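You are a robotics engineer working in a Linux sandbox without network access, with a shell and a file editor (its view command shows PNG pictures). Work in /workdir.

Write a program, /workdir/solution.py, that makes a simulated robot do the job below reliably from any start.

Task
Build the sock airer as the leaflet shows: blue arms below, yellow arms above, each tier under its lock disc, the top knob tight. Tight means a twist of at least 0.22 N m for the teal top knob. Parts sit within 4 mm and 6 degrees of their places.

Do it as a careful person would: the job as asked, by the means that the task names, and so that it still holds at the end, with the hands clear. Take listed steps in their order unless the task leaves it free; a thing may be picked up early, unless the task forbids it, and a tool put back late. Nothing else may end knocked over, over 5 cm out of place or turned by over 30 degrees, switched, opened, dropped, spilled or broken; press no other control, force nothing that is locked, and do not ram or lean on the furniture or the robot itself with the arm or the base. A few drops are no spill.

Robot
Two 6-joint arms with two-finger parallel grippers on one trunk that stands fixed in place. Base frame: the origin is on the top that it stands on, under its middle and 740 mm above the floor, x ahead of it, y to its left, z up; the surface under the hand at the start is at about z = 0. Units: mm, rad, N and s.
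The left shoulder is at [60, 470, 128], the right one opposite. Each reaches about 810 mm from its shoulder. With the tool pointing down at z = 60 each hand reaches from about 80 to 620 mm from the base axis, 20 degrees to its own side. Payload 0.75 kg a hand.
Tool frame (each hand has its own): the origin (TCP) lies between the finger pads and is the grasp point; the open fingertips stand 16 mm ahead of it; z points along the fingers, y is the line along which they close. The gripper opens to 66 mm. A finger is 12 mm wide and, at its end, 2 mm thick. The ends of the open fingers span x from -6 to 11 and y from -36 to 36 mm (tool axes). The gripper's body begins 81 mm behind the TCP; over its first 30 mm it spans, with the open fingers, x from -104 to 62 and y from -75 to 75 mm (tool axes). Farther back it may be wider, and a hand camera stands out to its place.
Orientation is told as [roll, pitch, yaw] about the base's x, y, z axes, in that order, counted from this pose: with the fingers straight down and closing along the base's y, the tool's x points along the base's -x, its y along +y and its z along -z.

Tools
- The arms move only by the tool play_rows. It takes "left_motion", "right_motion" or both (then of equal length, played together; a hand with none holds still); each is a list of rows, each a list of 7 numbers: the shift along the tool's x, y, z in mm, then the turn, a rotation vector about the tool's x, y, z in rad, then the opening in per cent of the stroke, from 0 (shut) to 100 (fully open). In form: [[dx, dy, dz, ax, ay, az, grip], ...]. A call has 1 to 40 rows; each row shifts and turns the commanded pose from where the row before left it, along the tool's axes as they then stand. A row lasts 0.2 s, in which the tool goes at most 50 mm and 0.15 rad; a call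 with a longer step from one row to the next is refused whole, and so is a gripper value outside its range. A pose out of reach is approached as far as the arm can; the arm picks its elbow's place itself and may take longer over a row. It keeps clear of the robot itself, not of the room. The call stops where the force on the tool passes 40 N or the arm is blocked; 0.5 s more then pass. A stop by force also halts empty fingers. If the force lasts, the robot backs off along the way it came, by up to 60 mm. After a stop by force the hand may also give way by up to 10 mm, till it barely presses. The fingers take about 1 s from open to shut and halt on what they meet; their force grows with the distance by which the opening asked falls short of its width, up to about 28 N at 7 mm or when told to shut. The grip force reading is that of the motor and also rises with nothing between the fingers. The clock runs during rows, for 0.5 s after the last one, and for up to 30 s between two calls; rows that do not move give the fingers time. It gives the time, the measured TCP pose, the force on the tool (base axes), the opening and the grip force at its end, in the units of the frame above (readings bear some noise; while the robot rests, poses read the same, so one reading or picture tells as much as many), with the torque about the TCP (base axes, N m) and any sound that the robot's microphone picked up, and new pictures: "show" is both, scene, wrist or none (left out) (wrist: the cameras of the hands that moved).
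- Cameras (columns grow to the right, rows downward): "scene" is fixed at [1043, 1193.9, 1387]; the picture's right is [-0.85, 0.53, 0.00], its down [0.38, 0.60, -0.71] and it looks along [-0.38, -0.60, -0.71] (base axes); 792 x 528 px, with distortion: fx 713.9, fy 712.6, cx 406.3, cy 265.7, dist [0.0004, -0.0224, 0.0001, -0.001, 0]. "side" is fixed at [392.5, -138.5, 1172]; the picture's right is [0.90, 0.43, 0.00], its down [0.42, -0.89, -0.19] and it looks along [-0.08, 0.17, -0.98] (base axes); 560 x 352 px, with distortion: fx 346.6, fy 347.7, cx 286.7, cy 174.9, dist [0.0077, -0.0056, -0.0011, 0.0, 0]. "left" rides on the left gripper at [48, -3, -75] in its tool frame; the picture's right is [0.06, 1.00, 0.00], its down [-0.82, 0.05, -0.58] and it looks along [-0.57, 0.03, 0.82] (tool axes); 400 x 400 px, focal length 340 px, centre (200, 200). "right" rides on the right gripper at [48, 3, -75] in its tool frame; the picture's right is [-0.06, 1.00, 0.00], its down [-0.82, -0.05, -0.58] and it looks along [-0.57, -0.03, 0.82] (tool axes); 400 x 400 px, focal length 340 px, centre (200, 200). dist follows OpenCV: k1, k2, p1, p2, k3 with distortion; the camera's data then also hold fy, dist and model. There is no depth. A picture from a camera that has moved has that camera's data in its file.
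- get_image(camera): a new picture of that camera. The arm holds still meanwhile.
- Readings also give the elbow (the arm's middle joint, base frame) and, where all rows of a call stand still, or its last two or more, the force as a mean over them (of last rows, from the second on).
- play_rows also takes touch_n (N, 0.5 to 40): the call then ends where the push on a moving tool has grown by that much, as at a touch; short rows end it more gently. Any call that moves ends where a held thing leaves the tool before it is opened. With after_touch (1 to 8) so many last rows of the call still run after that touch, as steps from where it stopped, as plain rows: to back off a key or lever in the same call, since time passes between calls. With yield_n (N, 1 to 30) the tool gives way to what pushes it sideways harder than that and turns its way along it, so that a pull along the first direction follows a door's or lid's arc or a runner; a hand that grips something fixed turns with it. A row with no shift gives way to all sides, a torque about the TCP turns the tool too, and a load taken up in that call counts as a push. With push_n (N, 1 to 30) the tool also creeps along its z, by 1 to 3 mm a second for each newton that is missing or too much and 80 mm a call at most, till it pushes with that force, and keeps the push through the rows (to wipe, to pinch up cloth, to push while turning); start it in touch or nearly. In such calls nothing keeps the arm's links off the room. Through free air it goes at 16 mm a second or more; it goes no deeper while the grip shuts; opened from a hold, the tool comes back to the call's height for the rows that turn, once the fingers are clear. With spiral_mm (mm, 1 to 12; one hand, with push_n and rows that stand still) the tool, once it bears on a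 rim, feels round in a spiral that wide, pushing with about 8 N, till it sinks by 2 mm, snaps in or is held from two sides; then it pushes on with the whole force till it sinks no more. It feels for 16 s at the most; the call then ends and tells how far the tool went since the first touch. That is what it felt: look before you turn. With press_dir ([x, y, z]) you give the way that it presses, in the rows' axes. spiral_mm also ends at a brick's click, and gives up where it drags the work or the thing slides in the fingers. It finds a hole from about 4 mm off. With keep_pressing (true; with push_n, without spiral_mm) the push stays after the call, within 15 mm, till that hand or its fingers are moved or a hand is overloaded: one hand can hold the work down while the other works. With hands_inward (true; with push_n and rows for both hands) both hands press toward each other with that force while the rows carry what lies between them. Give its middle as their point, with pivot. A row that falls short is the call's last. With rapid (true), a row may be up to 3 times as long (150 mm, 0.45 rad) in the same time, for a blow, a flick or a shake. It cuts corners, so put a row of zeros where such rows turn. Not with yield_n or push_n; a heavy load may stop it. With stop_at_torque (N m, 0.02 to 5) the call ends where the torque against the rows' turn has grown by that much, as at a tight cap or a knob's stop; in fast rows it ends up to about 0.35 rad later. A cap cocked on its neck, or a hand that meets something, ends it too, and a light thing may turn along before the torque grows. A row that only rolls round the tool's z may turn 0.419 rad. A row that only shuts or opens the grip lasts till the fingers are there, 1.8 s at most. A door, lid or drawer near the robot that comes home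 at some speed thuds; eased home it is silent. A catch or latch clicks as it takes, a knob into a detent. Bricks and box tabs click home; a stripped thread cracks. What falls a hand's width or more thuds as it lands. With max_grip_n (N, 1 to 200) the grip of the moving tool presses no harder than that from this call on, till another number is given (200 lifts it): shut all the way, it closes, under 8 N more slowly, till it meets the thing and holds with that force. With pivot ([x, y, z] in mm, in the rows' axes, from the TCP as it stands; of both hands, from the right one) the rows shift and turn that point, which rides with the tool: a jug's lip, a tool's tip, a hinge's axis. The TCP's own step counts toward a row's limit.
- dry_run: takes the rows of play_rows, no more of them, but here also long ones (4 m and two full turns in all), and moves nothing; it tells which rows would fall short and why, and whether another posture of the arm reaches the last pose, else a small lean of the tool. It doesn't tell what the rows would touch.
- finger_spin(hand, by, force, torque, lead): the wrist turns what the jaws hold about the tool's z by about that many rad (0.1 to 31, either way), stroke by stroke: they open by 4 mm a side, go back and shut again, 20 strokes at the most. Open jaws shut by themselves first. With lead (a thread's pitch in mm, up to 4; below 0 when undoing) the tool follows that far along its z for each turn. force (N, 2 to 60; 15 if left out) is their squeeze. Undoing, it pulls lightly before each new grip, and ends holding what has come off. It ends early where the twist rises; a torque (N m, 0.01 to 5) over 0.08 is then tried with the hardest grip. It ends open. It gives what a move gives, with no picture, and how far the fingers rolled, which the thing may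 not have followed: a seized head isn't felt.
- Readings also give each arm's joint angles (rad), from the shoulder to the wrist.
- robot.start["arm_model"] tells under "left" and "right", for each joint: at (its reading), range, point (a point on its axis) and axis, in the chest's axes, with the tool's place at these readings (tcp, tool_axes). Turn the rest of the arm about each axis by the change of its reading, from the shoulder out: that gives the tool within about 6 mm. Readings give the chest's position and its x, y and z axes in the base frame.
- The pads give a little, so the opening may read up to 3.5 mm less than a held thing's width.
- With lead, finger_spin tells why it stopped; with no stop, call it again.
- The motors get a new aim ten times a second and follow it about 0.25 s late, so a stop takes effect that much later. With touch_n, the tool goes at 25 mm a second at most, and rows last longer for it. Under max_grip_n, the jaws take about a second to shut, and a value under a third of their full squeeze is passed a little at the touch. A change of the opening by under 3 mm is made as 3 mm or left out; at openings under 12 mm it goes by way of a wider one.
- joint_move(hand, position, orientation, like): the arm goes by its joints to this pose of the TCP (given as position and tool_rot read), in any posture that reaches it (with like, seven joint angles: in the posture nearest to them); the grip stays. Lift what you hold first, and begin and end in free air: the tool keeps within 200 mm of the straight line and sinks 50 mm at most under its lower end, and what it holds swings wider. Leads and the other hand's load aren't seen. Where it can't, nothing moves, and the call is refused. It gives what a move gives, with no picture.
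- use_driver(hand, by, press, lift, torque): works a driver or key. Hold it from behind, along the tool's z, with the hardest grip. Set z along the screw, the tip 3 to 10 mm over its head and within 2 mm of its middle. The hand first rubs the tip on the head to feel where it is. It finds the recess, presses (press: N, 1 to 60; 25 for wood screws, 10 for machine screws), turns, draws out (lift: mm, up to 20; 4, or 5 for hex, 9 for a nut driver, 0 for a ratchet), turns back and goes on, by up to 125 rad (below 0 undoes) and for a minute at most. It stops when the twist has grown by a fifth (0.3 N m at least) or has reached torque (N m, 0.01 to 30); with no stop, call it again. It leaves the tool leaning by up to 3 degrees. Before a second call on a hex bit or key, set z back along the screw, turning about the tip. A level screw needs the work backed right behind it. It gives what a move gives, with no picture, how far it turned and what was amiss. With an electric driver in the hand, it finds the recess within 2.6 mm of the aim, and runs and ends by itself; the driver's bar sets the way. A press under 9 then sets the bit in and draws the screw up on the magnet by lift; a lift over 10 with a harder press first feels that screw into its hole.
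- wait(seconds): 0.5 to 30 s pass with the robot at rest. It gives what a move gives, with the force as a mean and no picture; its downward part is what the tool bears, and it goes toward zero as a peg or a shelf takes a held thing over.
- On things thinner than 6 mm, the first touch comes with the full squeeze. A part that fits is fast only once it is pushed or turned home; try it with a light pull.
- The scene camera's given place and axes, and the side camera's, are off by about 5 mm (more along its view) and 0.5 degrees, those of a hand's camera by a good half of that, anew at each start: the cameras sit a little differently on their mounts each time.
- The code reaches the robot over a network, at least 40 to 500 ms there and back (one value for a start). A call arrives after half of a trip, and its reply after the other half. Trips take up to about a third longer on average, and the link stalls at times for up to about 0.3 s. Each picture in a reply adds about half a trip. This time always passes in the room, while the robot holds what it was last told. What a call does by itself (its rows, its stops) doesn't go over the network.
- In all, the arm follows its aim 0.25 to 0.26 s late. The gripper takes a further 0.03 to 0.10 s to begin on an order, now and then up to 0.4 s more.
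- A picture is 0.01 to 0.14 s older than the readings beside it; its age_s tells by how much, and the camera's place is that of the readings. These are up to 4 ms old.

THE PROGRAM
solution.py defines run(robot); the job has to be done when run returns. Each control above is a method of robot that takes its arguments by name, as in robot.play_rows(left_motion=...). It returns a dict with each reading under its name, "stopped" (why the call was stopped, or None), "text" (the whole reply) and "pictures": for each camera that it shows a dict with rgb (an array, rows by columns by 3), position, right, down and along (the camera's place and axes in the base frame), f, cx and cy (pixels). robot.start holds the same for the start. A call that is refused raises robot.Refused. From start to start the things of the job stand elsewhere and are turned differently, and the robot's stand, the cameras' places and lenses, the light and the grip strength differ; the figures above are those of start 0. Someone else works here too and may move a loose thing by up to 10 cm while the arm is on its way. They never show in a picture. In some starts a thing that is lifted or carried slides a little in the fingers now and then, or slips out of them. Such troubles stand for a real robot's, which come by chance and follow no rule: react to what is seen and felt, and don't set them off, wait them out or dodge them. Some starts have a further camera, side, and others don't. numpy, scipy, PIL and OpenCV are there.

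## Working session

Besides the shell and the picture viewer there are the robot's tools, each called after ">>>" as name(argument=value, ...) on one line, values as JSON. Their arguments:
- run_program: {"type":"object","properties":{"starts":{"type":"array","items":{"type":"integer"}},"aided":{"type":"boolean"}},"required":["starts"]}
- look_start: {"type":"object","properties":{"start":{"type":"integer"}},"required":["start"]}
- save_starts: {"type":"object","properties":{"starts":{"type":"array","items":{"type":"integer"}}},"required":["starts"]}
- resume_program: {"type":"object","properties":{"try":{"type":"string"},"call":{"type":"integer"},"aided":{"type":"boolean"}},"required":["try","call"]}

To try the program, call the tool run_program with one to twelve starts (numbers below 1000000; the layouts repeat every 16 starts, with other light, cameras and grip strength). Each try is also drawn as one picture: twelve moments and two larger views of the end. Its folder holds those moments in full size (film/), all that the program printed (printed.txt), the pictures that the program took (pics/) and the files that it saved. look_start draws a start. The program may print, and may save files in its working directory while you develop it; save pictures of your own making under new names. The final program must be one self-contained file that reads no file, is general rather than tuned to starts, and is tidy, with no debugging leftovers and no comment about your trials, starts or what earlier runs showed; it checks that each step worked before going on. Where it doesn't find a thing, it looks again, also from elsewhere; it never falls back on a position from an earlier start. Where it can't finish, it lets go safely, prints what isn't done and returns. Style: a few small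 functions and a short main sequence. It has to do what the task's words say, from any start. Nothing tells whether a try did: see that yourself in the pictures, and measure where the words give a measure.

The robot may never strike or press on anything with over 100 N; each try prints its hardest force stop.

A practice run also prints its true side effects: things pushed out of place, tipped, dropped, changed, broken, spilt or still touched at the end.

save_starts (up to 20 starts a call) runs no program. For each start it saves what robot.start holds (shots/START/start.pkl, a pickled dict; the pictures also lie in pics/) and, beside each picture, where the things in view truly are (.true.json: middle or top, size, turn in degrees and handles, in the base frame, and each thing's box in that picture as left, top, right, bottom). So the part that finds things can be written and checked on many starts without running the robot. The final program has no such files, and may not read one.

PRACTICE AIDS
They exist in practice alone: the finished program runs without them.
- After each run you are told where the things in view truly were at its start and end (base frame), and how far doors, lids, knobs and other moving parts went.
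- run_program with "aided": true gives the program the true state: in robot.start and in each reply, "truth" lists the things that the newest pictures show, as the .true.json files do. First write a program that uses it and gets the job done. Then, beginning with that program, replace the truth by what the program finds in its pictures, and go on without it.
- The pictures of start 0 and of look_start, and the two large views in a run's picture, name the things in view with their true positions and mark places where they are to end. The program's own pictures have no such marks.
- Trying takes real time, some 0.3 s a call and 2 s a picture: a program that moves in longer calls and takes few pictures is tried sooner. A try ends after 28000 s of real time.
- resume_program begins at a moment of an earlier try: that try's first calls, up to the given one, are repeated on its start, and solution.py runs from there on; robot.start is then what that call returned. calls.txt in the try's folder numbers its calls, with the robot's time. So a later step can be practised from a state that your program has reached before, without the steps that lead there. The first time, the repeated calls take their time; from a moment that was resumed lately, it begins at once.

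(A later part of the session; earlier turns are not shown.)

View /workdir/tmp/m0.png

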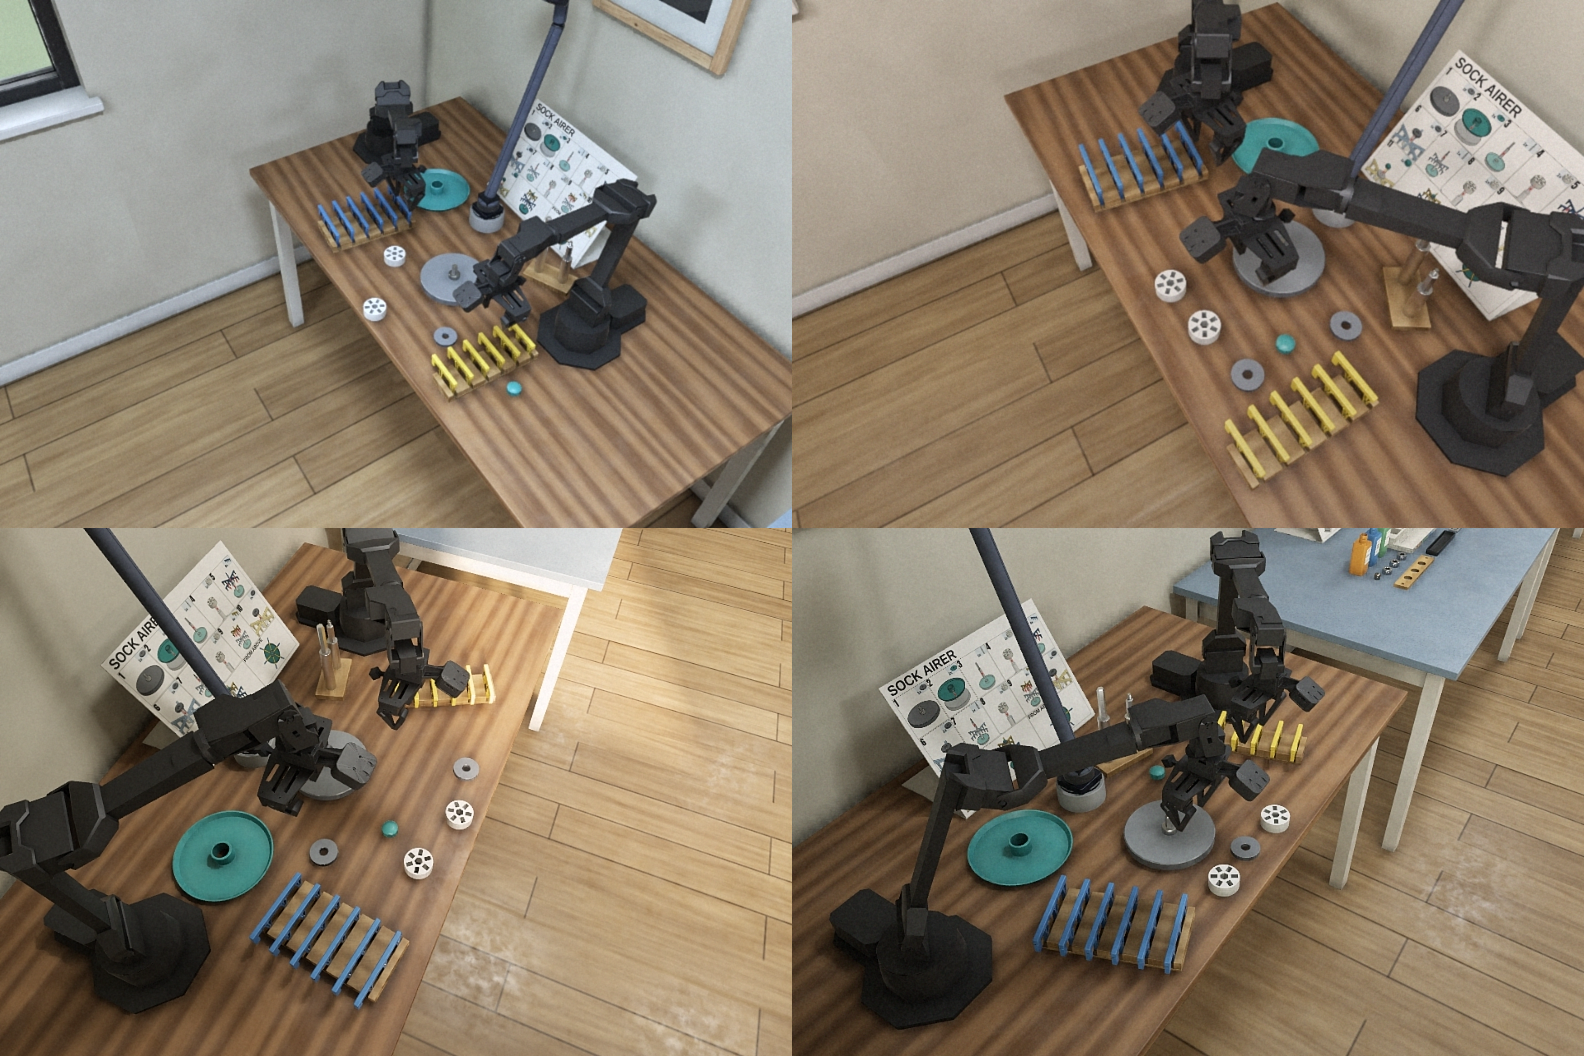

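View /workdir/tmp/m1.png

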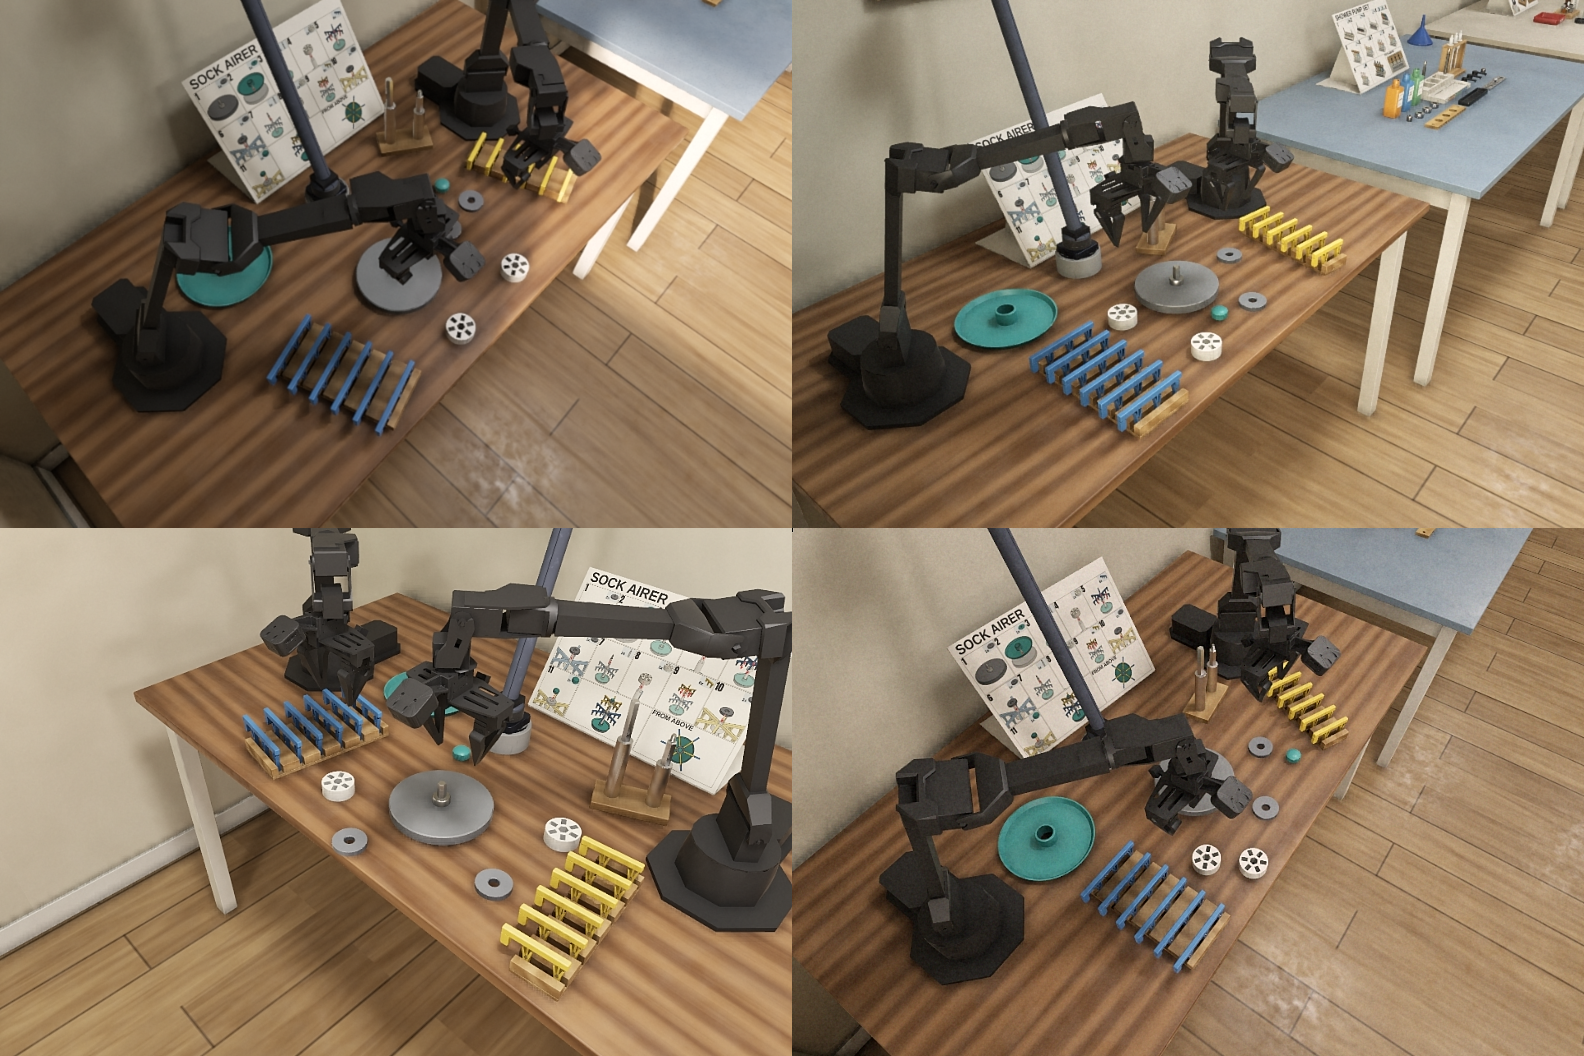

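View /workdir/tmp/m2.png

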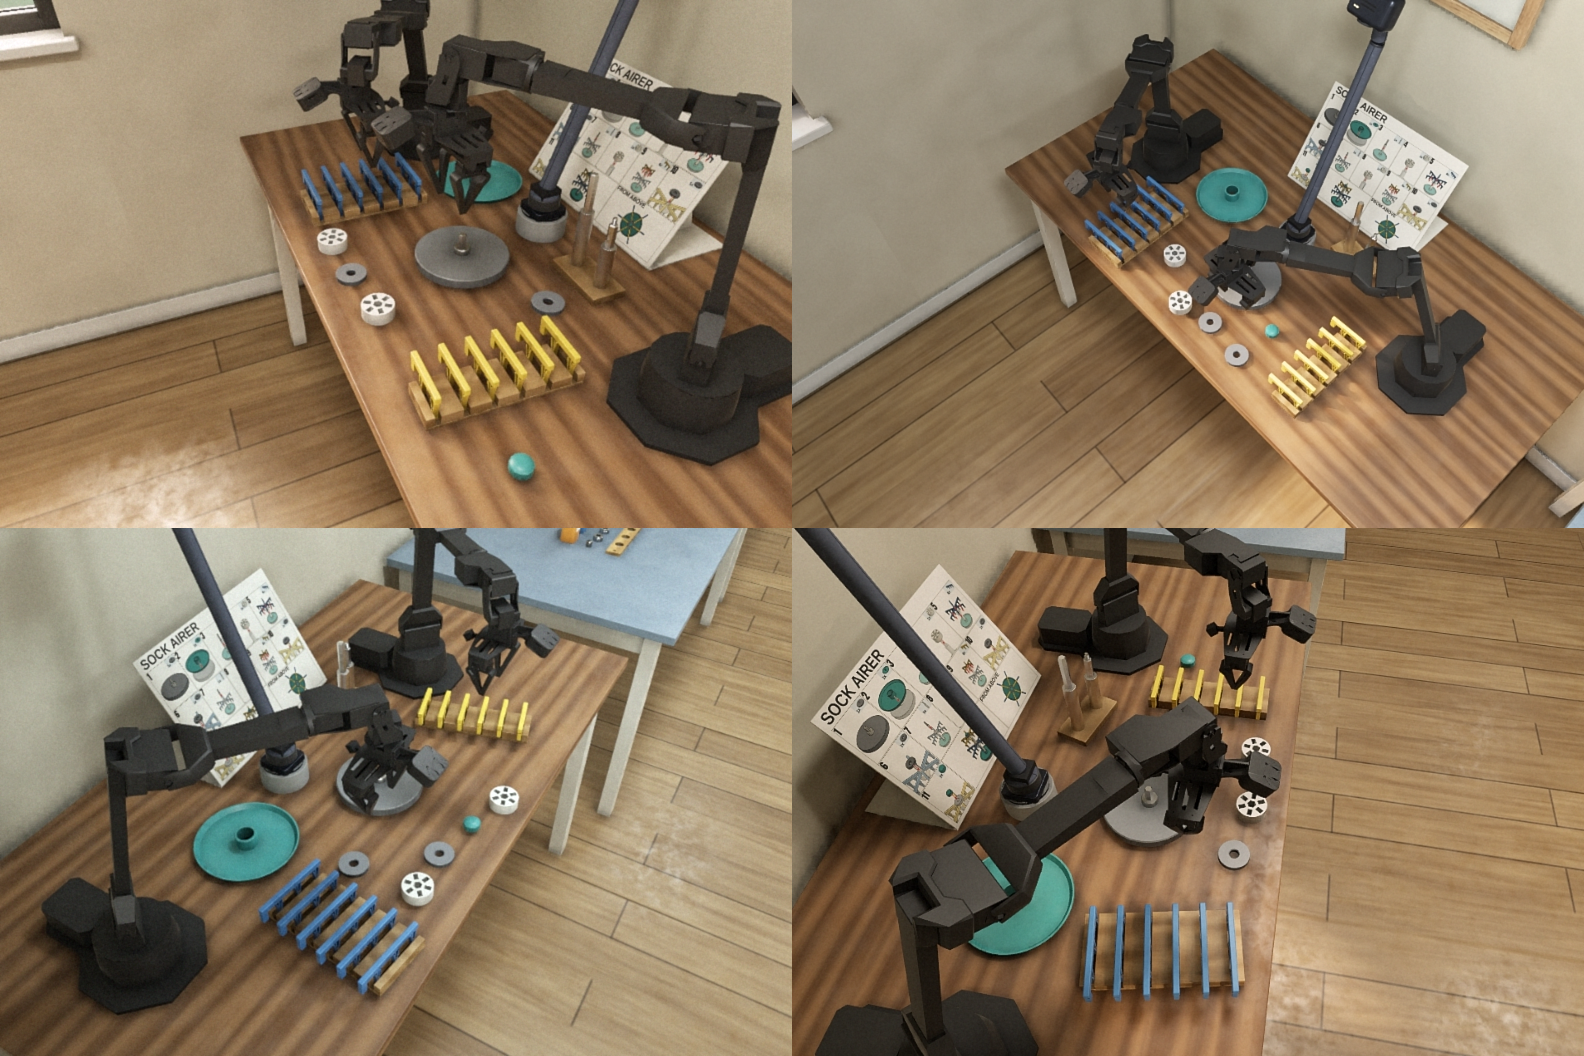

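View /workdir/tmp/m3.png

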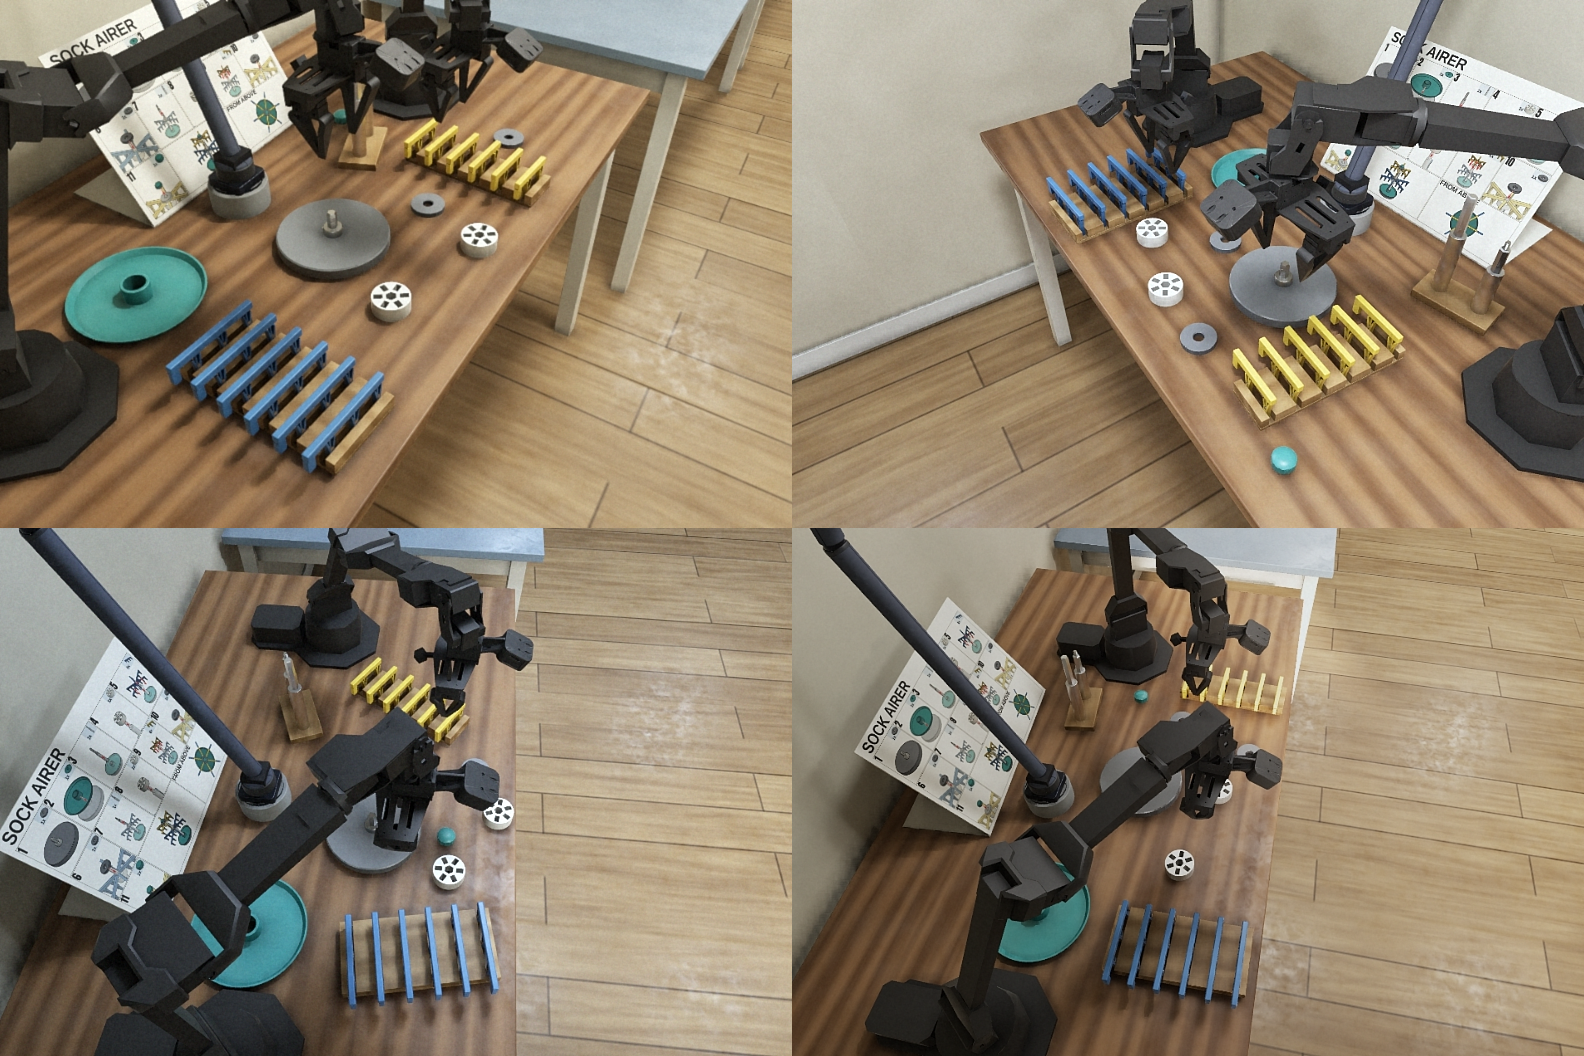

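>>> look_start(start=13)

```text
time_s: 0.0
left_position: [351.1, 227.0, 247.3]
left_tool_rot: [0.011, 0.011, -0.004]
left_force: [-0.1, 0.2, 0.9]
left_ft_torque: [0.01, -0.02, 0.03]
left_grip_width: 66.0
left_finger_force: 0.0
left_joint angles: [0.696, 0.079, 0.0, 1.408, 0.0, 1.669, 0.693]
left_elbow: [123.9, 416.9, 422.0]
right_position: [340.0, -92.3, 215.0]
right_tool_rot: [-0.011, 0.007, 0.004]
right_force: [-0.3, 0.2, -0.1]
right_ft_torque: [-0.02, 0.01, -0.01]
right_grip_width: 66.0
right_finger_force: 0.1
right_joint angles: [0.934, 0.414, 0.0, 1.037, 0.0, 1.705, 0.929]
right_elbow: [163.9, -329.0, 378.9]
chest position: [0.1, -0.1, 128.0]
chest axes: [[1.0, -0.0004, 0.0], [0.0004, 1.0, 0.0], [0.0, 0.0, 1.0]]
pictures: runs/002_start13/pics/000_scene.png, runs/002_start13/pics/000_right.png, runs/002_start13/pics/000_left.png, runs/002_start13/pics/000_side.png
```

View /workdir/runs/002_start13/pics/000_scene.png

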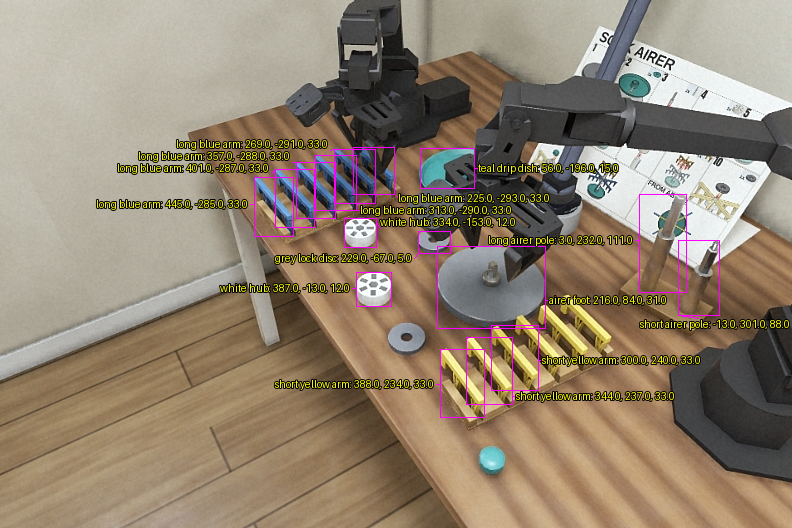

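```bash
cd /workdir; python3 - <<'E'
import json,glob,pickle
for i in range(16):
    seen={}
    for f in glob.glob(f'shots/{i}/pics/*.true.json'):
        for t in json.load(open(f))['things']:
            seen[(t['name'],tuple(t['centre']))]=t
    out=[]
    for nm in ['airer foot','teal drip dish','long airer pole','short airer pole','grey lock disc','white hub']:
        out.append(' '.join('(%d,%d)'%k[1][:2] for k in sorted(seen) if k[0]==nm))
    for nm in ['long blue arm','short yellow arm']:
        ks=[k for k in sorted(seen) if k[0]==nm]
        out.append('(%d,%d)-(%d,%d) y%d'%(ks[0][1][:2]+ks[-1][1][:2]+(seen[ks[0]]['yaw'],)))
    print(i,' | '.join(out), set(k[0] for k in seen)-{'airer foot','teal drip dish','long airer pole','short airer pole','grey lock disc','white hub','long blue arm','short yellow arm'})
E
```

```text
0 (220,150) | (47,-190) | (8,246) | (-20,311) | (147,331) | (310,-6) (455,133) | (198,-164)-(416,-188) y84 | (344,415)-(431,411) y88 set()
1 (179,46) | (19,-203) | (6,212) | (43,272) | (157,233) | (385,109) (396,1) | (198,-283)-(416,-313) y82 | (358,334)-(446,337) y92 set()
2 (176,24) | (81,-254) | (79,231) | (59,298) | (264,-171) | (452,-123) (490,13) | (249,-317)-(467,-346) y82 | (358,321)-(437,361) y117 set()
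3 (222,1) | (-1,-184) | (-16,110) | (2,178) | (365,53) | (375,-45) (378,150) | (176,-291)-(380,-209) y112 | (233,333)-(318,358) y107 set()
4 (252,-30) | (-34,-266) | (-25,230) | (15,288) | (248,134) | (419,151) (427,-36) | (229,-302)-(438,-234) y108 | (289,369)-(373,397) y108 set()
5 (233,62) | (38,-234) | (75,166) | (42,228) | (388,123) | (221,-91) (410,-62) | (230,-254)-(450,-263) y88 | (352,349)-(439,336) y81 set()
6 (247,58) | (-19,-225) | (14,248) | (-14,312) | (414,10) | (160,247) (339,-107) | (157,-250)-(374,-287) y80 | (315,357)-(403,366) y96 set()
7 (220,50) | (49,-245) | (107,235) | (95,304) | (388,81) | (354,-100) (436,-52) | (219,-241)-(439,-248) y88 | (329,364)-(410,329) y66 set()
8 (197,31) | (26,-220) | (13,143) | (14,213) | (408,-7) | (400,112) (411,-113) | (186,-261)-(406,-269) y88 | (317,324)-(405,320) y87 set()
9 (185,2) | (19,-232) | (-82,112) | (-69,181) | (340,35) | (276,-175) (360,-55) | (175,-333)-(395,-323) y93 | (259,296)-(347,299) y92 set()
10 (186,79) | (50,-187) | (0,231) | (-30,294) | (258,-130) | (392,-124) (432,159) | (213,-258)-(432,-288) y82 | (290,349)-(374,374) y106 set()
11 (229,24) | (46,-206) | (40,185) | (60,252) | (401,-54) | (411,187) (419,50) | (207,-286)-(423,-241) y102 | (316,307)-(404,310) y92 set()
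12 (198,-8) | (23,-256) | (106,208) | (80,272) | (282,149) | (353,-86) (401,102) | (208,-292)-(427,-307) y86 | (329,265)-(417,259) y86 set()
13 (216,84) | (56,-196) | (3,232) | (-13,301) | (229,-67) | (334,-153) (387,-13) | (225,-293)-(445,-285) y92 | (300,240)-(388,234) y86 set()
14 (220,-50) | (34,-264) | (41,182) | (13,246) | (241,100) | (367,-127) (453,6) | (220,-312)-(435,-268) y102 | (272,243)-(348,198) y59 set()
15 (184,75) | (62,-250) | (-2,226) | (-10,295) | (409,196) | (309,-110) (356,82) | (233,-291)-(453,-289) y90 | (365,362)-(453,358) y87 set()
```

```bash
mkdir -p /workdir/dev; cd /workdir/dev; cat > kin.py <<'E'
import numpy as np
from scipy.spatial.transform import Rotation as Rot
R0=np.diag([-1.,1.,-1.])
def rot_of(rpy): return Rot.from_euler('xyz',rpy).as_matrix()@R0
def rpy_of(R): return Rot.from_matrix(R@R0).as_euler('xyz')
def rv(v): return Rot.from_rotvec(v).as_matrix()
class Kin:
    def __init__(s,start,hand):
        m=start['arm_model'][hand]
        s.at=np.array(m['at']); s.rng=np.array(m['range']); s.pt=np.array(m['point'])+np.array(start['chest position'])
        s.ax=np.array(m['axis']); s.tcp=np.array(m['tcp'])+np.array(start['chest position']); s.R=np.array(m['tool_axes']).T
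        u,_,vt=np.linalg.svd(s.R); s.R=u@vt
        s.idx=[0,1,3,4,5,6]
        for i in s.idx: s.ax[i]/=np.linalg.norm(s.ax[i])
    def fk(s,q,full=False):
        R=np.eye(3); t=np.zeros(3); P=[];A=[]
        for i in s.idx:
            P.append(R@s.pt[i]+t); A.append(R@s.ax[i])
            Ri=rv(s.ax[i]*(q[i]-s.at[i]))
            t=t+R@(s.pt[i]-Ri@s.pt[i]); R=R@Ri
        p=R@s.tcp+t; Rt=R@s.R
        if full: return p,Rt,np.array(P),np.array(A)
        return p,Rt
    def ik(s,p,R,q0):
        q=np.array(q0,float)
        for it in range(100):
            pc,Rc,P,A=s.fk(q,True)
            e=np.r_[p-pc,200*Rot.from_matrix(R@Rc.T).as_rotvec()]
            if np.linalg.norm(e)<0.05: break
            J=np.vstack([np.cross(A,pc-P).T,200*A.T])
            d=J.T@np.linalg.solve(J@J.T+100*np.eye(6),e)
            d*=min(1,0.3/np.abs(d).max())
            q[s.idx]+=d
            q=np.clip(q,s.rng[:,0],s.rng[:,1])
        return q,np.linalg.norm(e)
E
python3 - <<'E'
import pickle,numpy as np
from kin import *
np.set_printoptions(precision=3,suppress=True,linewidth=150)
d=pickle.load(open('../shots/13/start.pkl','rb'))
for h in ['left','right']:
    k=Kin(d,h)
    print(k.fk(d[h+'_joint angles']),d[h+'_position'])
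    p,R,P,A=k.fk([0,0,0,np.pi/2,0,0,0],True); print(P,A,p,R)
k=Kin(d,'right')
for z in [100,200,300,350,400,450,500]:
    print(z,[ (r,round(k.ik(np.array([60+r,-470,z]),R0,d['right_joint angles'])[1],1)) for r in [200,300,400,450,500,550,600]])
E
```

```text
(array([351.134, 226.9  , 247.776]), array([[-1.   ,  0.002, -0.01 ],
       [ 0.002,  1.   ,  0.009],
       [ 0.01 ,  0.009, -1.   ]])) [351.1, 227.0, 247.3]
[[ 60.1   469.9    80.   ]
 [ 60.1   469.9   128.   ]
 [119.663 469.884 427.998]
 [319.63  469.918 428.005]
 [419.575 469.904 428.011]
 [524.286 469.881 428.061]] [[ 0.  0. -1.]
 [ 0.  1.  0.]
 [ 0.  1.  0.]
 [-1. -0. -0.]
 [ 0.  1.  0.]
 [-1. -0. -0.]] [619.295 469.932 428.18 ] [[ 0.001  0.     1.   ]
 [-0.001  1.    -0.   ]
 [-1.    -0.001  0.001]]
(array([339.796, -92.038, 214.806]), array([[-1.   , -0.004, -0.008],
       [-0.004,  1.   , -0.012],
       [ 0.008, -0.011, -1.   ]])) [340.0, -92.3, 215.0]
[[  60.1   -470.1     80.   ]
 [  60.1   -470.1    128.   ]
 [ 119.664 -470.131  428.046]
 [ 319.621 -470.133  428.027]
 [ 419.645 -470.105  428.063]
 [ 524.456 -470.082  428.008]] [[ 0.  0.  1.]
 [-0.  1.  0.]
 [-0.  1. -0.]
 [ 1.  0. -0.]
 [-0.  1.  0.]
 [ 1.  0.  0.]] [ 619.463 -470.024  428.182] [[ 0.001 -0.     1.   ]
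 [ 0.001  1.     0.   ]
 [-1.     0.001  0.001]]
100 [(200, np.float64(0.0)), (300, np.float64(0.0)), (400, np.float64(0.0)), (450, np.float64(0.0)), (500, np.float64(0.0)), (550, np.float64(0.0)), (600, np.float64(17.0))]
200 [(200, np.float64(0.0)), (300, np.float64(0.0)), (400, np.float64(0.0)), (450, np.float64(0.0)), (500, np.float64(0.0)), (550, np.float64(7.7)), (600, np.float64(46.5))]
300 [(200, np.float64(0.0)), (300, np.float64(0.0)), (400, np.float64(0.0)), (450, np.float64(0.0)), (500, np.float64(15.2)), (550, np.float64(51.5)), (600, np.float64(87.5))]
350 [(200, np.float64(0.0)), (300, np.float64(0.0)), (400, np.float64(0.0)), (450, np.float64(17.1)), (500, np.float64(40.4)), (550, np.float64(74.8)), (600, np.float64(113.2))]
400 [(200, np.float64(0.0)), (300, np.float64(0.0)), (400, np.float64(41.8)), (450, np.float64(51.9)), (500, np.float64(66.9)), (550, np.float64(98.8)), (600, np.float64(135.1))]
450 [(200, np.float64(54.6)), (300, np.float64(114.4)), (400, np.float64(87.4)), (450, np.float64(80.3)), (500, np.float64(95.9)), (550, np.float64(132.4)), (600, np.float64(168.0))]
500 [(200, np.float64(128.6)), (300, np.float64(112.8)), (400, np.float64(101.9)), (450, np.float64(106.4)), (500, np.float64(129.8)), (550, np.float64(159.1)), (600, np.float64(192.6))]
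```

```bash
cd /workdir/dev; cat > ex1.py <<'E'
import json
def look_pose(cam_pos, target, hand):
    z=np.array(target,float)-np.array(cam_pos,float); z/=np.linalg.norm(z)
    r=np.cross(z,[0,0,1.]); r/=np.linalg.norm(r); d=np.cross(z,r)
    s=1 if hand=='left' else -1
    C=np.array([[0.06*s,1,0],[-0.82,0.05*s,-0.58],[-0.57,0.03*s,0.82]]).T
    u,_,vt=np.linalg.svd(C); C=u@vt
    R=np.array([r,d,z]).T@C.T
    p=np.array(cam_pos)-R@np.array([48,-3*s,-75.])
    return p,R
def run(robot):
    np.set_printoptions(precision=3,suppress=True,linewidth=150)
    print(robot.start.keys())
    print(json.dumps(robot.start.get('truth')))
    def go(h,p,R):
        try:
            r=robot.joint_move(hand=h,position=list(map(float,p)),orientation=list(map(float,rpy_of(R))))
            print(r['text'][:1500]); print('wanted',p,rpy_of(R))
            return True
        except robot.Refused as e:
            print('refused',e); return False
    def pic(c):
        r=robot.get_image(camera=c)
        print(len(r.get('truth',[])),[ (t['name'],t['centre']) for t in r.get('truth',[])])
        return r
    go('left',[350,450,300],R0)
    go('right',[300,-400,300],R0)
    pic('scene'); pic('side')
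    for cp,t in [([120,-100,380],[-200,0,150]),([40,-130,330],[-200,-80,200]),([30,-120,250],[-160,-60,80])]:
        p,R=look_pose(cp,t,'right')
        if go('right',p,R): pic('right')
    go('right',[300,-400,300],R0)
    for cp,t in [([120,130,420],[-200,60,150]),([40,130,380],[-200,100,200])]:
        p,R=look_pose(cp,t,'left')
        if go('left',p,R): pic('left')
E
cat kin.py ex1.py > ../solution.py
```

```text
(no output)
```

>>> run_program(starts=[13], aided=true)

```text
start 13: the program ran to its end; ended at 15 s after 15 calls; force stops 0; side effects: none; picture: runs/003_start13/film.png
truly, at the start (base frame, mm): airer foot middle [216.0, 84.0, 31.0], turned 89.0 degrees; teal drip dish middle [56.0, -196.0, 15.0], turned 94.0 degrees; long airer pole middle [3.0, 232.0, 111.0], turned 103.0 degrees; white hub middle [334.0, -153.0, 12.0], turned -94.0 degrees; long blue arm middle [445.0, -285.0, 33.0], turned 92.0 degrees; long blue arm middle [401.0, -287.0, 33.0], turned 92.0 degrees; long blue arm middle [357.0, -288.0, 33.0], turned 92.0 degrees; long blue arm middle [313.0, -290.0, 33.0], turned 92.0 degrees; long blue arm middle [269.0, -291.0, 33.0], turned 92.0 degrees; long blue arm middle [225.0, -293.0, 33.0], turned 92.0 degrees; grey lock disc middle [229.0, -67.0, 5.0], turned 9.0 degrees; short airer pole middle [-13.0, 301.0, 88.0], turned 103.0 degrees; white hub middle [387.0, -13.0, 12.0], turned 58.0 degrees; short yellow arm middle [388.0, 234.0, 33.0], turned 86.0 degrees; short yellow arm middle [344.0, 237.0, 33.0], turned 86.0 degrees; short yellow arm middle [300.0, 240.0, 33.0], turned 86.0 degrees
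truly, at the end (base frame, mm): airer foot middle [216.0, 84.0, 31.0], turned 89.0 degrees; teal drip dish middle [56.0, -196.0, 15.0], turned 94.0 degrees; long airer pole middle [3.0, 232.0, 111.0], turned 103.0 degrees; white hub middle [334.0, -153.0, 12.0], turned -94.0 degrees; long blue arm middle [445.0, -285.0, 33.0], turned 92.0 degrees; long blue arm middle [401.0, -287.0, 33.0], turned 92.0 degrees; long blue arm middle [357.0, -288.0, 33.0], turned 92.0 degrees; long blue arm middle [313.0, -290.0, 33.0], turned 92.0 degrees; long blue arm middle [269.0, -291.0, 33.0], turned 92.0 degrees; long blue arm middle [225.0, -293.0, 33.0], turned 92.0 degrees; grey lock disc middle [229.0, -67.0, 5.0], turned 9.0 degrees; short airer pole middle [-13.0, 301.0, 88.0], turned 103.0 degrees; white hub middle [387.0, -13.0, 12.0], turned 58.0 degrees; short yellow arm middle [388.0, 234.0, 33.0], turned 86.0 degrees; short yellow arm middle [344.0, 237.0, 33.0], turned 86.0 degrees; short yellow arm middle [300.0, 240.0, 33.0], turned 86.0 degrees
2.9]
right_tool_rot: [-0.007, 0.026, 0.002]
right_force: [0.4, 0.3, 0.2]
right_ft_torque: [0.01, 0.03, 0.02]
right_grip_width: 66.0
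right_finger_force: 0.1
right_joint angles: [0.284, -0.318, 0.0, 1.684, 0.002, 1.803, 0.281]
right_elbow: [24.9, -479.9, 432.0]
chest position: [0.1, -0.1, 128.0]
chest axes: [[1.0, 0.0, 0.0], [0.0, 1.0, 0.0], [0.0, 0.0, 1.0]]
wanted [ 50.547 115.122 366.213] [-0.646  1.473 -0.435]
16 [('airer foot', [216.0, 84.0, 31.0]), ('teal drip dish', [56.0, -196.0, 15.0]), ('long airer pole', [3.0, 232.0, 111.0]), ('white hub', [334.0, -153.0, 12.0]), ('long blue arm', [445.0, -285.0, 33.0]), ('long blue arm', [401.0, -287.0, 33.0]), ('long blue arm', [357.0, -288.0, 33.0]), ('long blue arm', [313.0, -290.0, 33.0]), ('long blue arm', [269.0, -291.0, 33.0]), ('long blue arm', [225.0, -293.0, 33.0]), ('grey lock disc', [229.0, -67.0, 5.0]), ('short airer pole', [-13.0, 301.0, 88.0]), ('white hub', [387.0, -13.0, 12.0]), ('short yellow arm', [388.0, 234.0, 33.0]), ('short yellow arm', [344.0, 237.0, 33.0]), ('short yellow arm', [300.0, 240.0, 33.0])]
time_s: 14.9
left_position: [-31.1, 117.8, 321.3]
left_tool_rot: [-0.732, 1.522, -0.616]
left_force: [1.0, -3.1, -1.1]
left_ft_torque: [0.0, -0.02, -0.08]
left_grip_width: 66.0
left_finger_force: 0.0
left_joint angles: [1.257, 0.012, 0.0, 1.895, 1.47, 1.747, 1.189]
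left_elbow: [78.9, 410.2, 427.2]
right_position: [301.3, -399.2, 293.1]
right_tool_rot: [-0.007, 0.026, 0.002]
right_force: [1.5, 0.3, -0.5]
right_ft_torque: [0.05, 0.03, 0.02]
right_grip_width: 66.0
right_finger_force: 0.0
right_joint angles: [0.284, -0.318, 0.0, 1.682, 0.0, 1.803, 0.281]
right_elbow: [23.8, -480.1, 431.9]
chest position: [0.1, -0.1, 128.0]
chest axes: [[1.0, 0.0, 0.0], [0.0, 1.0, 0.0], [0.0, 0.0, 1.0]]
wanted [-33.075 121.176 329.799] [-1.122  1.505 -1.001]
16 [('airer foot', [216.0, 84.0, 31.0]), ('teal drip dish', [56.0, -196.0, 15.0]), ('long airer pole', [3.0, 232.0, 111.0]), ('white hub', [334.0, -153.0, 12.0]), ('long blue arm', [445.0, -285.0, 33.0]), ('long blue arm', [401.0, -287.0, 33.0]), ('long blue arm', [357.0, -288.0, 33.0]), ('long blue arm', [313.0, -290.0, 33.0]), ('long blue arm', [269.0, -291.0, 33.0]), ('long blue arm', [225.0, -293.0, 33.0]), ('grey lock disc', [229.0, -67.0, 5.0]), ('short airer pole', [-13.0, 301.0, 88.0]), ('white hub', [387.0, -13.0, 12.0]), ('short yellow arm', [388.0, 234.0, 33.0]), ('short yellow arm', [344.0, 237.0, 33.0]), ('short yellow arm', [300.0, 240.0, 33.0])]
```

```bash
cd /workdir; ls runs/003_start13 runs/003_start13/*/; head -c 1500 runs/003_start13/printed.txt; cat runs/003_start13/calls.txt | cut -c1-200; cat > dev/mont.py <<'E'
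import sys,cv2,numpy as np,os
def mont(files,out,cols=3,scale=1.0):
    ims=[cv2.imread(f) for f in files]
    ims=[cv2.resize(i,None,fx=scale,fy=scale,interpolation=cv2.INTER_CUBIC if scale>=1 else cv2.INTER_AREA) for i in ims]
    for i,f in zip(ims,files): cv2.putText(i,os.path.basename(f)[:-4],(3,12),0,0.45,(0,255,255),1)
    h=max(i.shape[0] for i in ims); w=max(i.shape[1] for i in ims)
    rows=-(-len(ims)//cols); M=np.zeros((rows*h,min(cols,len(ims))*w,3),np.uint8)
    for k,i in enumerate(ims): M[k//cols*h:k//cols*h+i.shape[0],k%cols*w:k%cols*w+i.shape[1]]=i
    cv2.imwrite(out,M)
if __name__=='__main__': mont(sys.argv[3:],'/workdir/tmp/a.png',int(sys.argv[1]),float(sys.argv[2]))
E
python3 dev/mont.py 3 1.5 $(ls runs/003_start13/pics/*_left.png runs/003_start13/pics/*_right.png | grep -v 000_)
```

```text
runs/003_start13:
calls.txt
film
film.png
pics
printed.txt
solution.py

runs/003_start13/film/:
00_0s.png
01_0s.png
02_3s.png
03_3s.png
04_3s.png
05_9s.png
06_9s.png
07_14s.png
08_14s.png
09_14s.png
10_15s.png
11_15s.png

runs/003_start13/pics/:
000_left.json
000_left.png
000_right.json
000_right.png
000_scene.json
000_scene.png
000_side.json
000_side.png
003_scene.json
003_scene.png
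004_side.json
004_side.png
006_right.json
006_right.png
008_right.json
008_right.png
011_right.json
011_right.png
015_left.json
015_left.png
017_left.json
017_left.png
dict_keys(['stopped', 'text', 'time_s', 'left_position', 'left_tool_rot', 'left_force', 'left_ft_torque', 'left_grip_width', 'left_finger_force', 'left_joint angles', 'left_elbow', 'right_position', 'right_tool_rot', 'right_force', 'right_ft_torque', 'right_grip_width', 'right_finger_force', 'right_joint angles', 'right_elbow', 'chest position', 'chest axes', 'truth', 'pictures', 'arm_model'])
[{"name": "airer foot", "centre": [216.0, 84.0, 31.0], "size": [180.0, 180.0, 62.0], "yaw": 89.0, "tilt": 0, "foot_top_z": [0.0, 62.0]}, {"name": "teal drip dish", "centre": [56.0, -196.0, 15.0], "size": [200.0, 200.0, 30.0], "yaw": 94.0, "tilt": 0, "foot_top_z": [0.0, 30.0]}, {"name": "long airer pole", "centre": [3.0, 232.0, 111.0], "size": [26.0, 26.0, 189.0], "yaw": 103.0, "tilt": 0, "foot_top_z": [16.0, 205.0]}, {"name": "white hub", "centre": [334.0, -153.0, 12.0], "size": [57.0, 57.0, 24.0], "yaw": -94.0, "tilt": 0, "foot_top_z": [0.0, 24.0]}, {"name": "long blue arm", "centre": [445.0, -285.0, 33.0], "size": [144.0, 10.0, 54.0], "yaw": 92.0, "tilt": 0, "foot_top_z": [6.0, 60.0]}, {"name": "long blue arm", "centre": [401.0, -287.0, 33.0], "size": [144.0, 10.0, 54.0], "yaw": 92.0, "tilt": 0, "foot_top_z": [6.0, 60.0]}, {"name": "long blue arm", "centre": [357.0, -288.0, 33.0], "size": [144.0, 10.0, 54.0], "yaw": 92.0, "tilt": 0, "foot_top_z": [6.0, 60.0]}, {"name": "long blue arm", "centre": [313.0, -290.0, 33.0], "size": [144.0, 10.0, 54.0], "yaw": 92.0, "tilt": 0, "foot_top_z": 1 1.5 s joint_move
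2 3.1 s joint_move
3 3.2 s get_image
4 3.4 s get_image
5 6.0 s joint_move
6 6.1 s get_image
7 7.3 s joint_move
8 7.4 s get_image
9 8.5 s joint_move
10 8.6 s get_image
11 11.2 s joint_move
12 13.6 s joint_move
13 13.7 s get_image
14 14.9 s joint_move
15 15.0 s get_image
```

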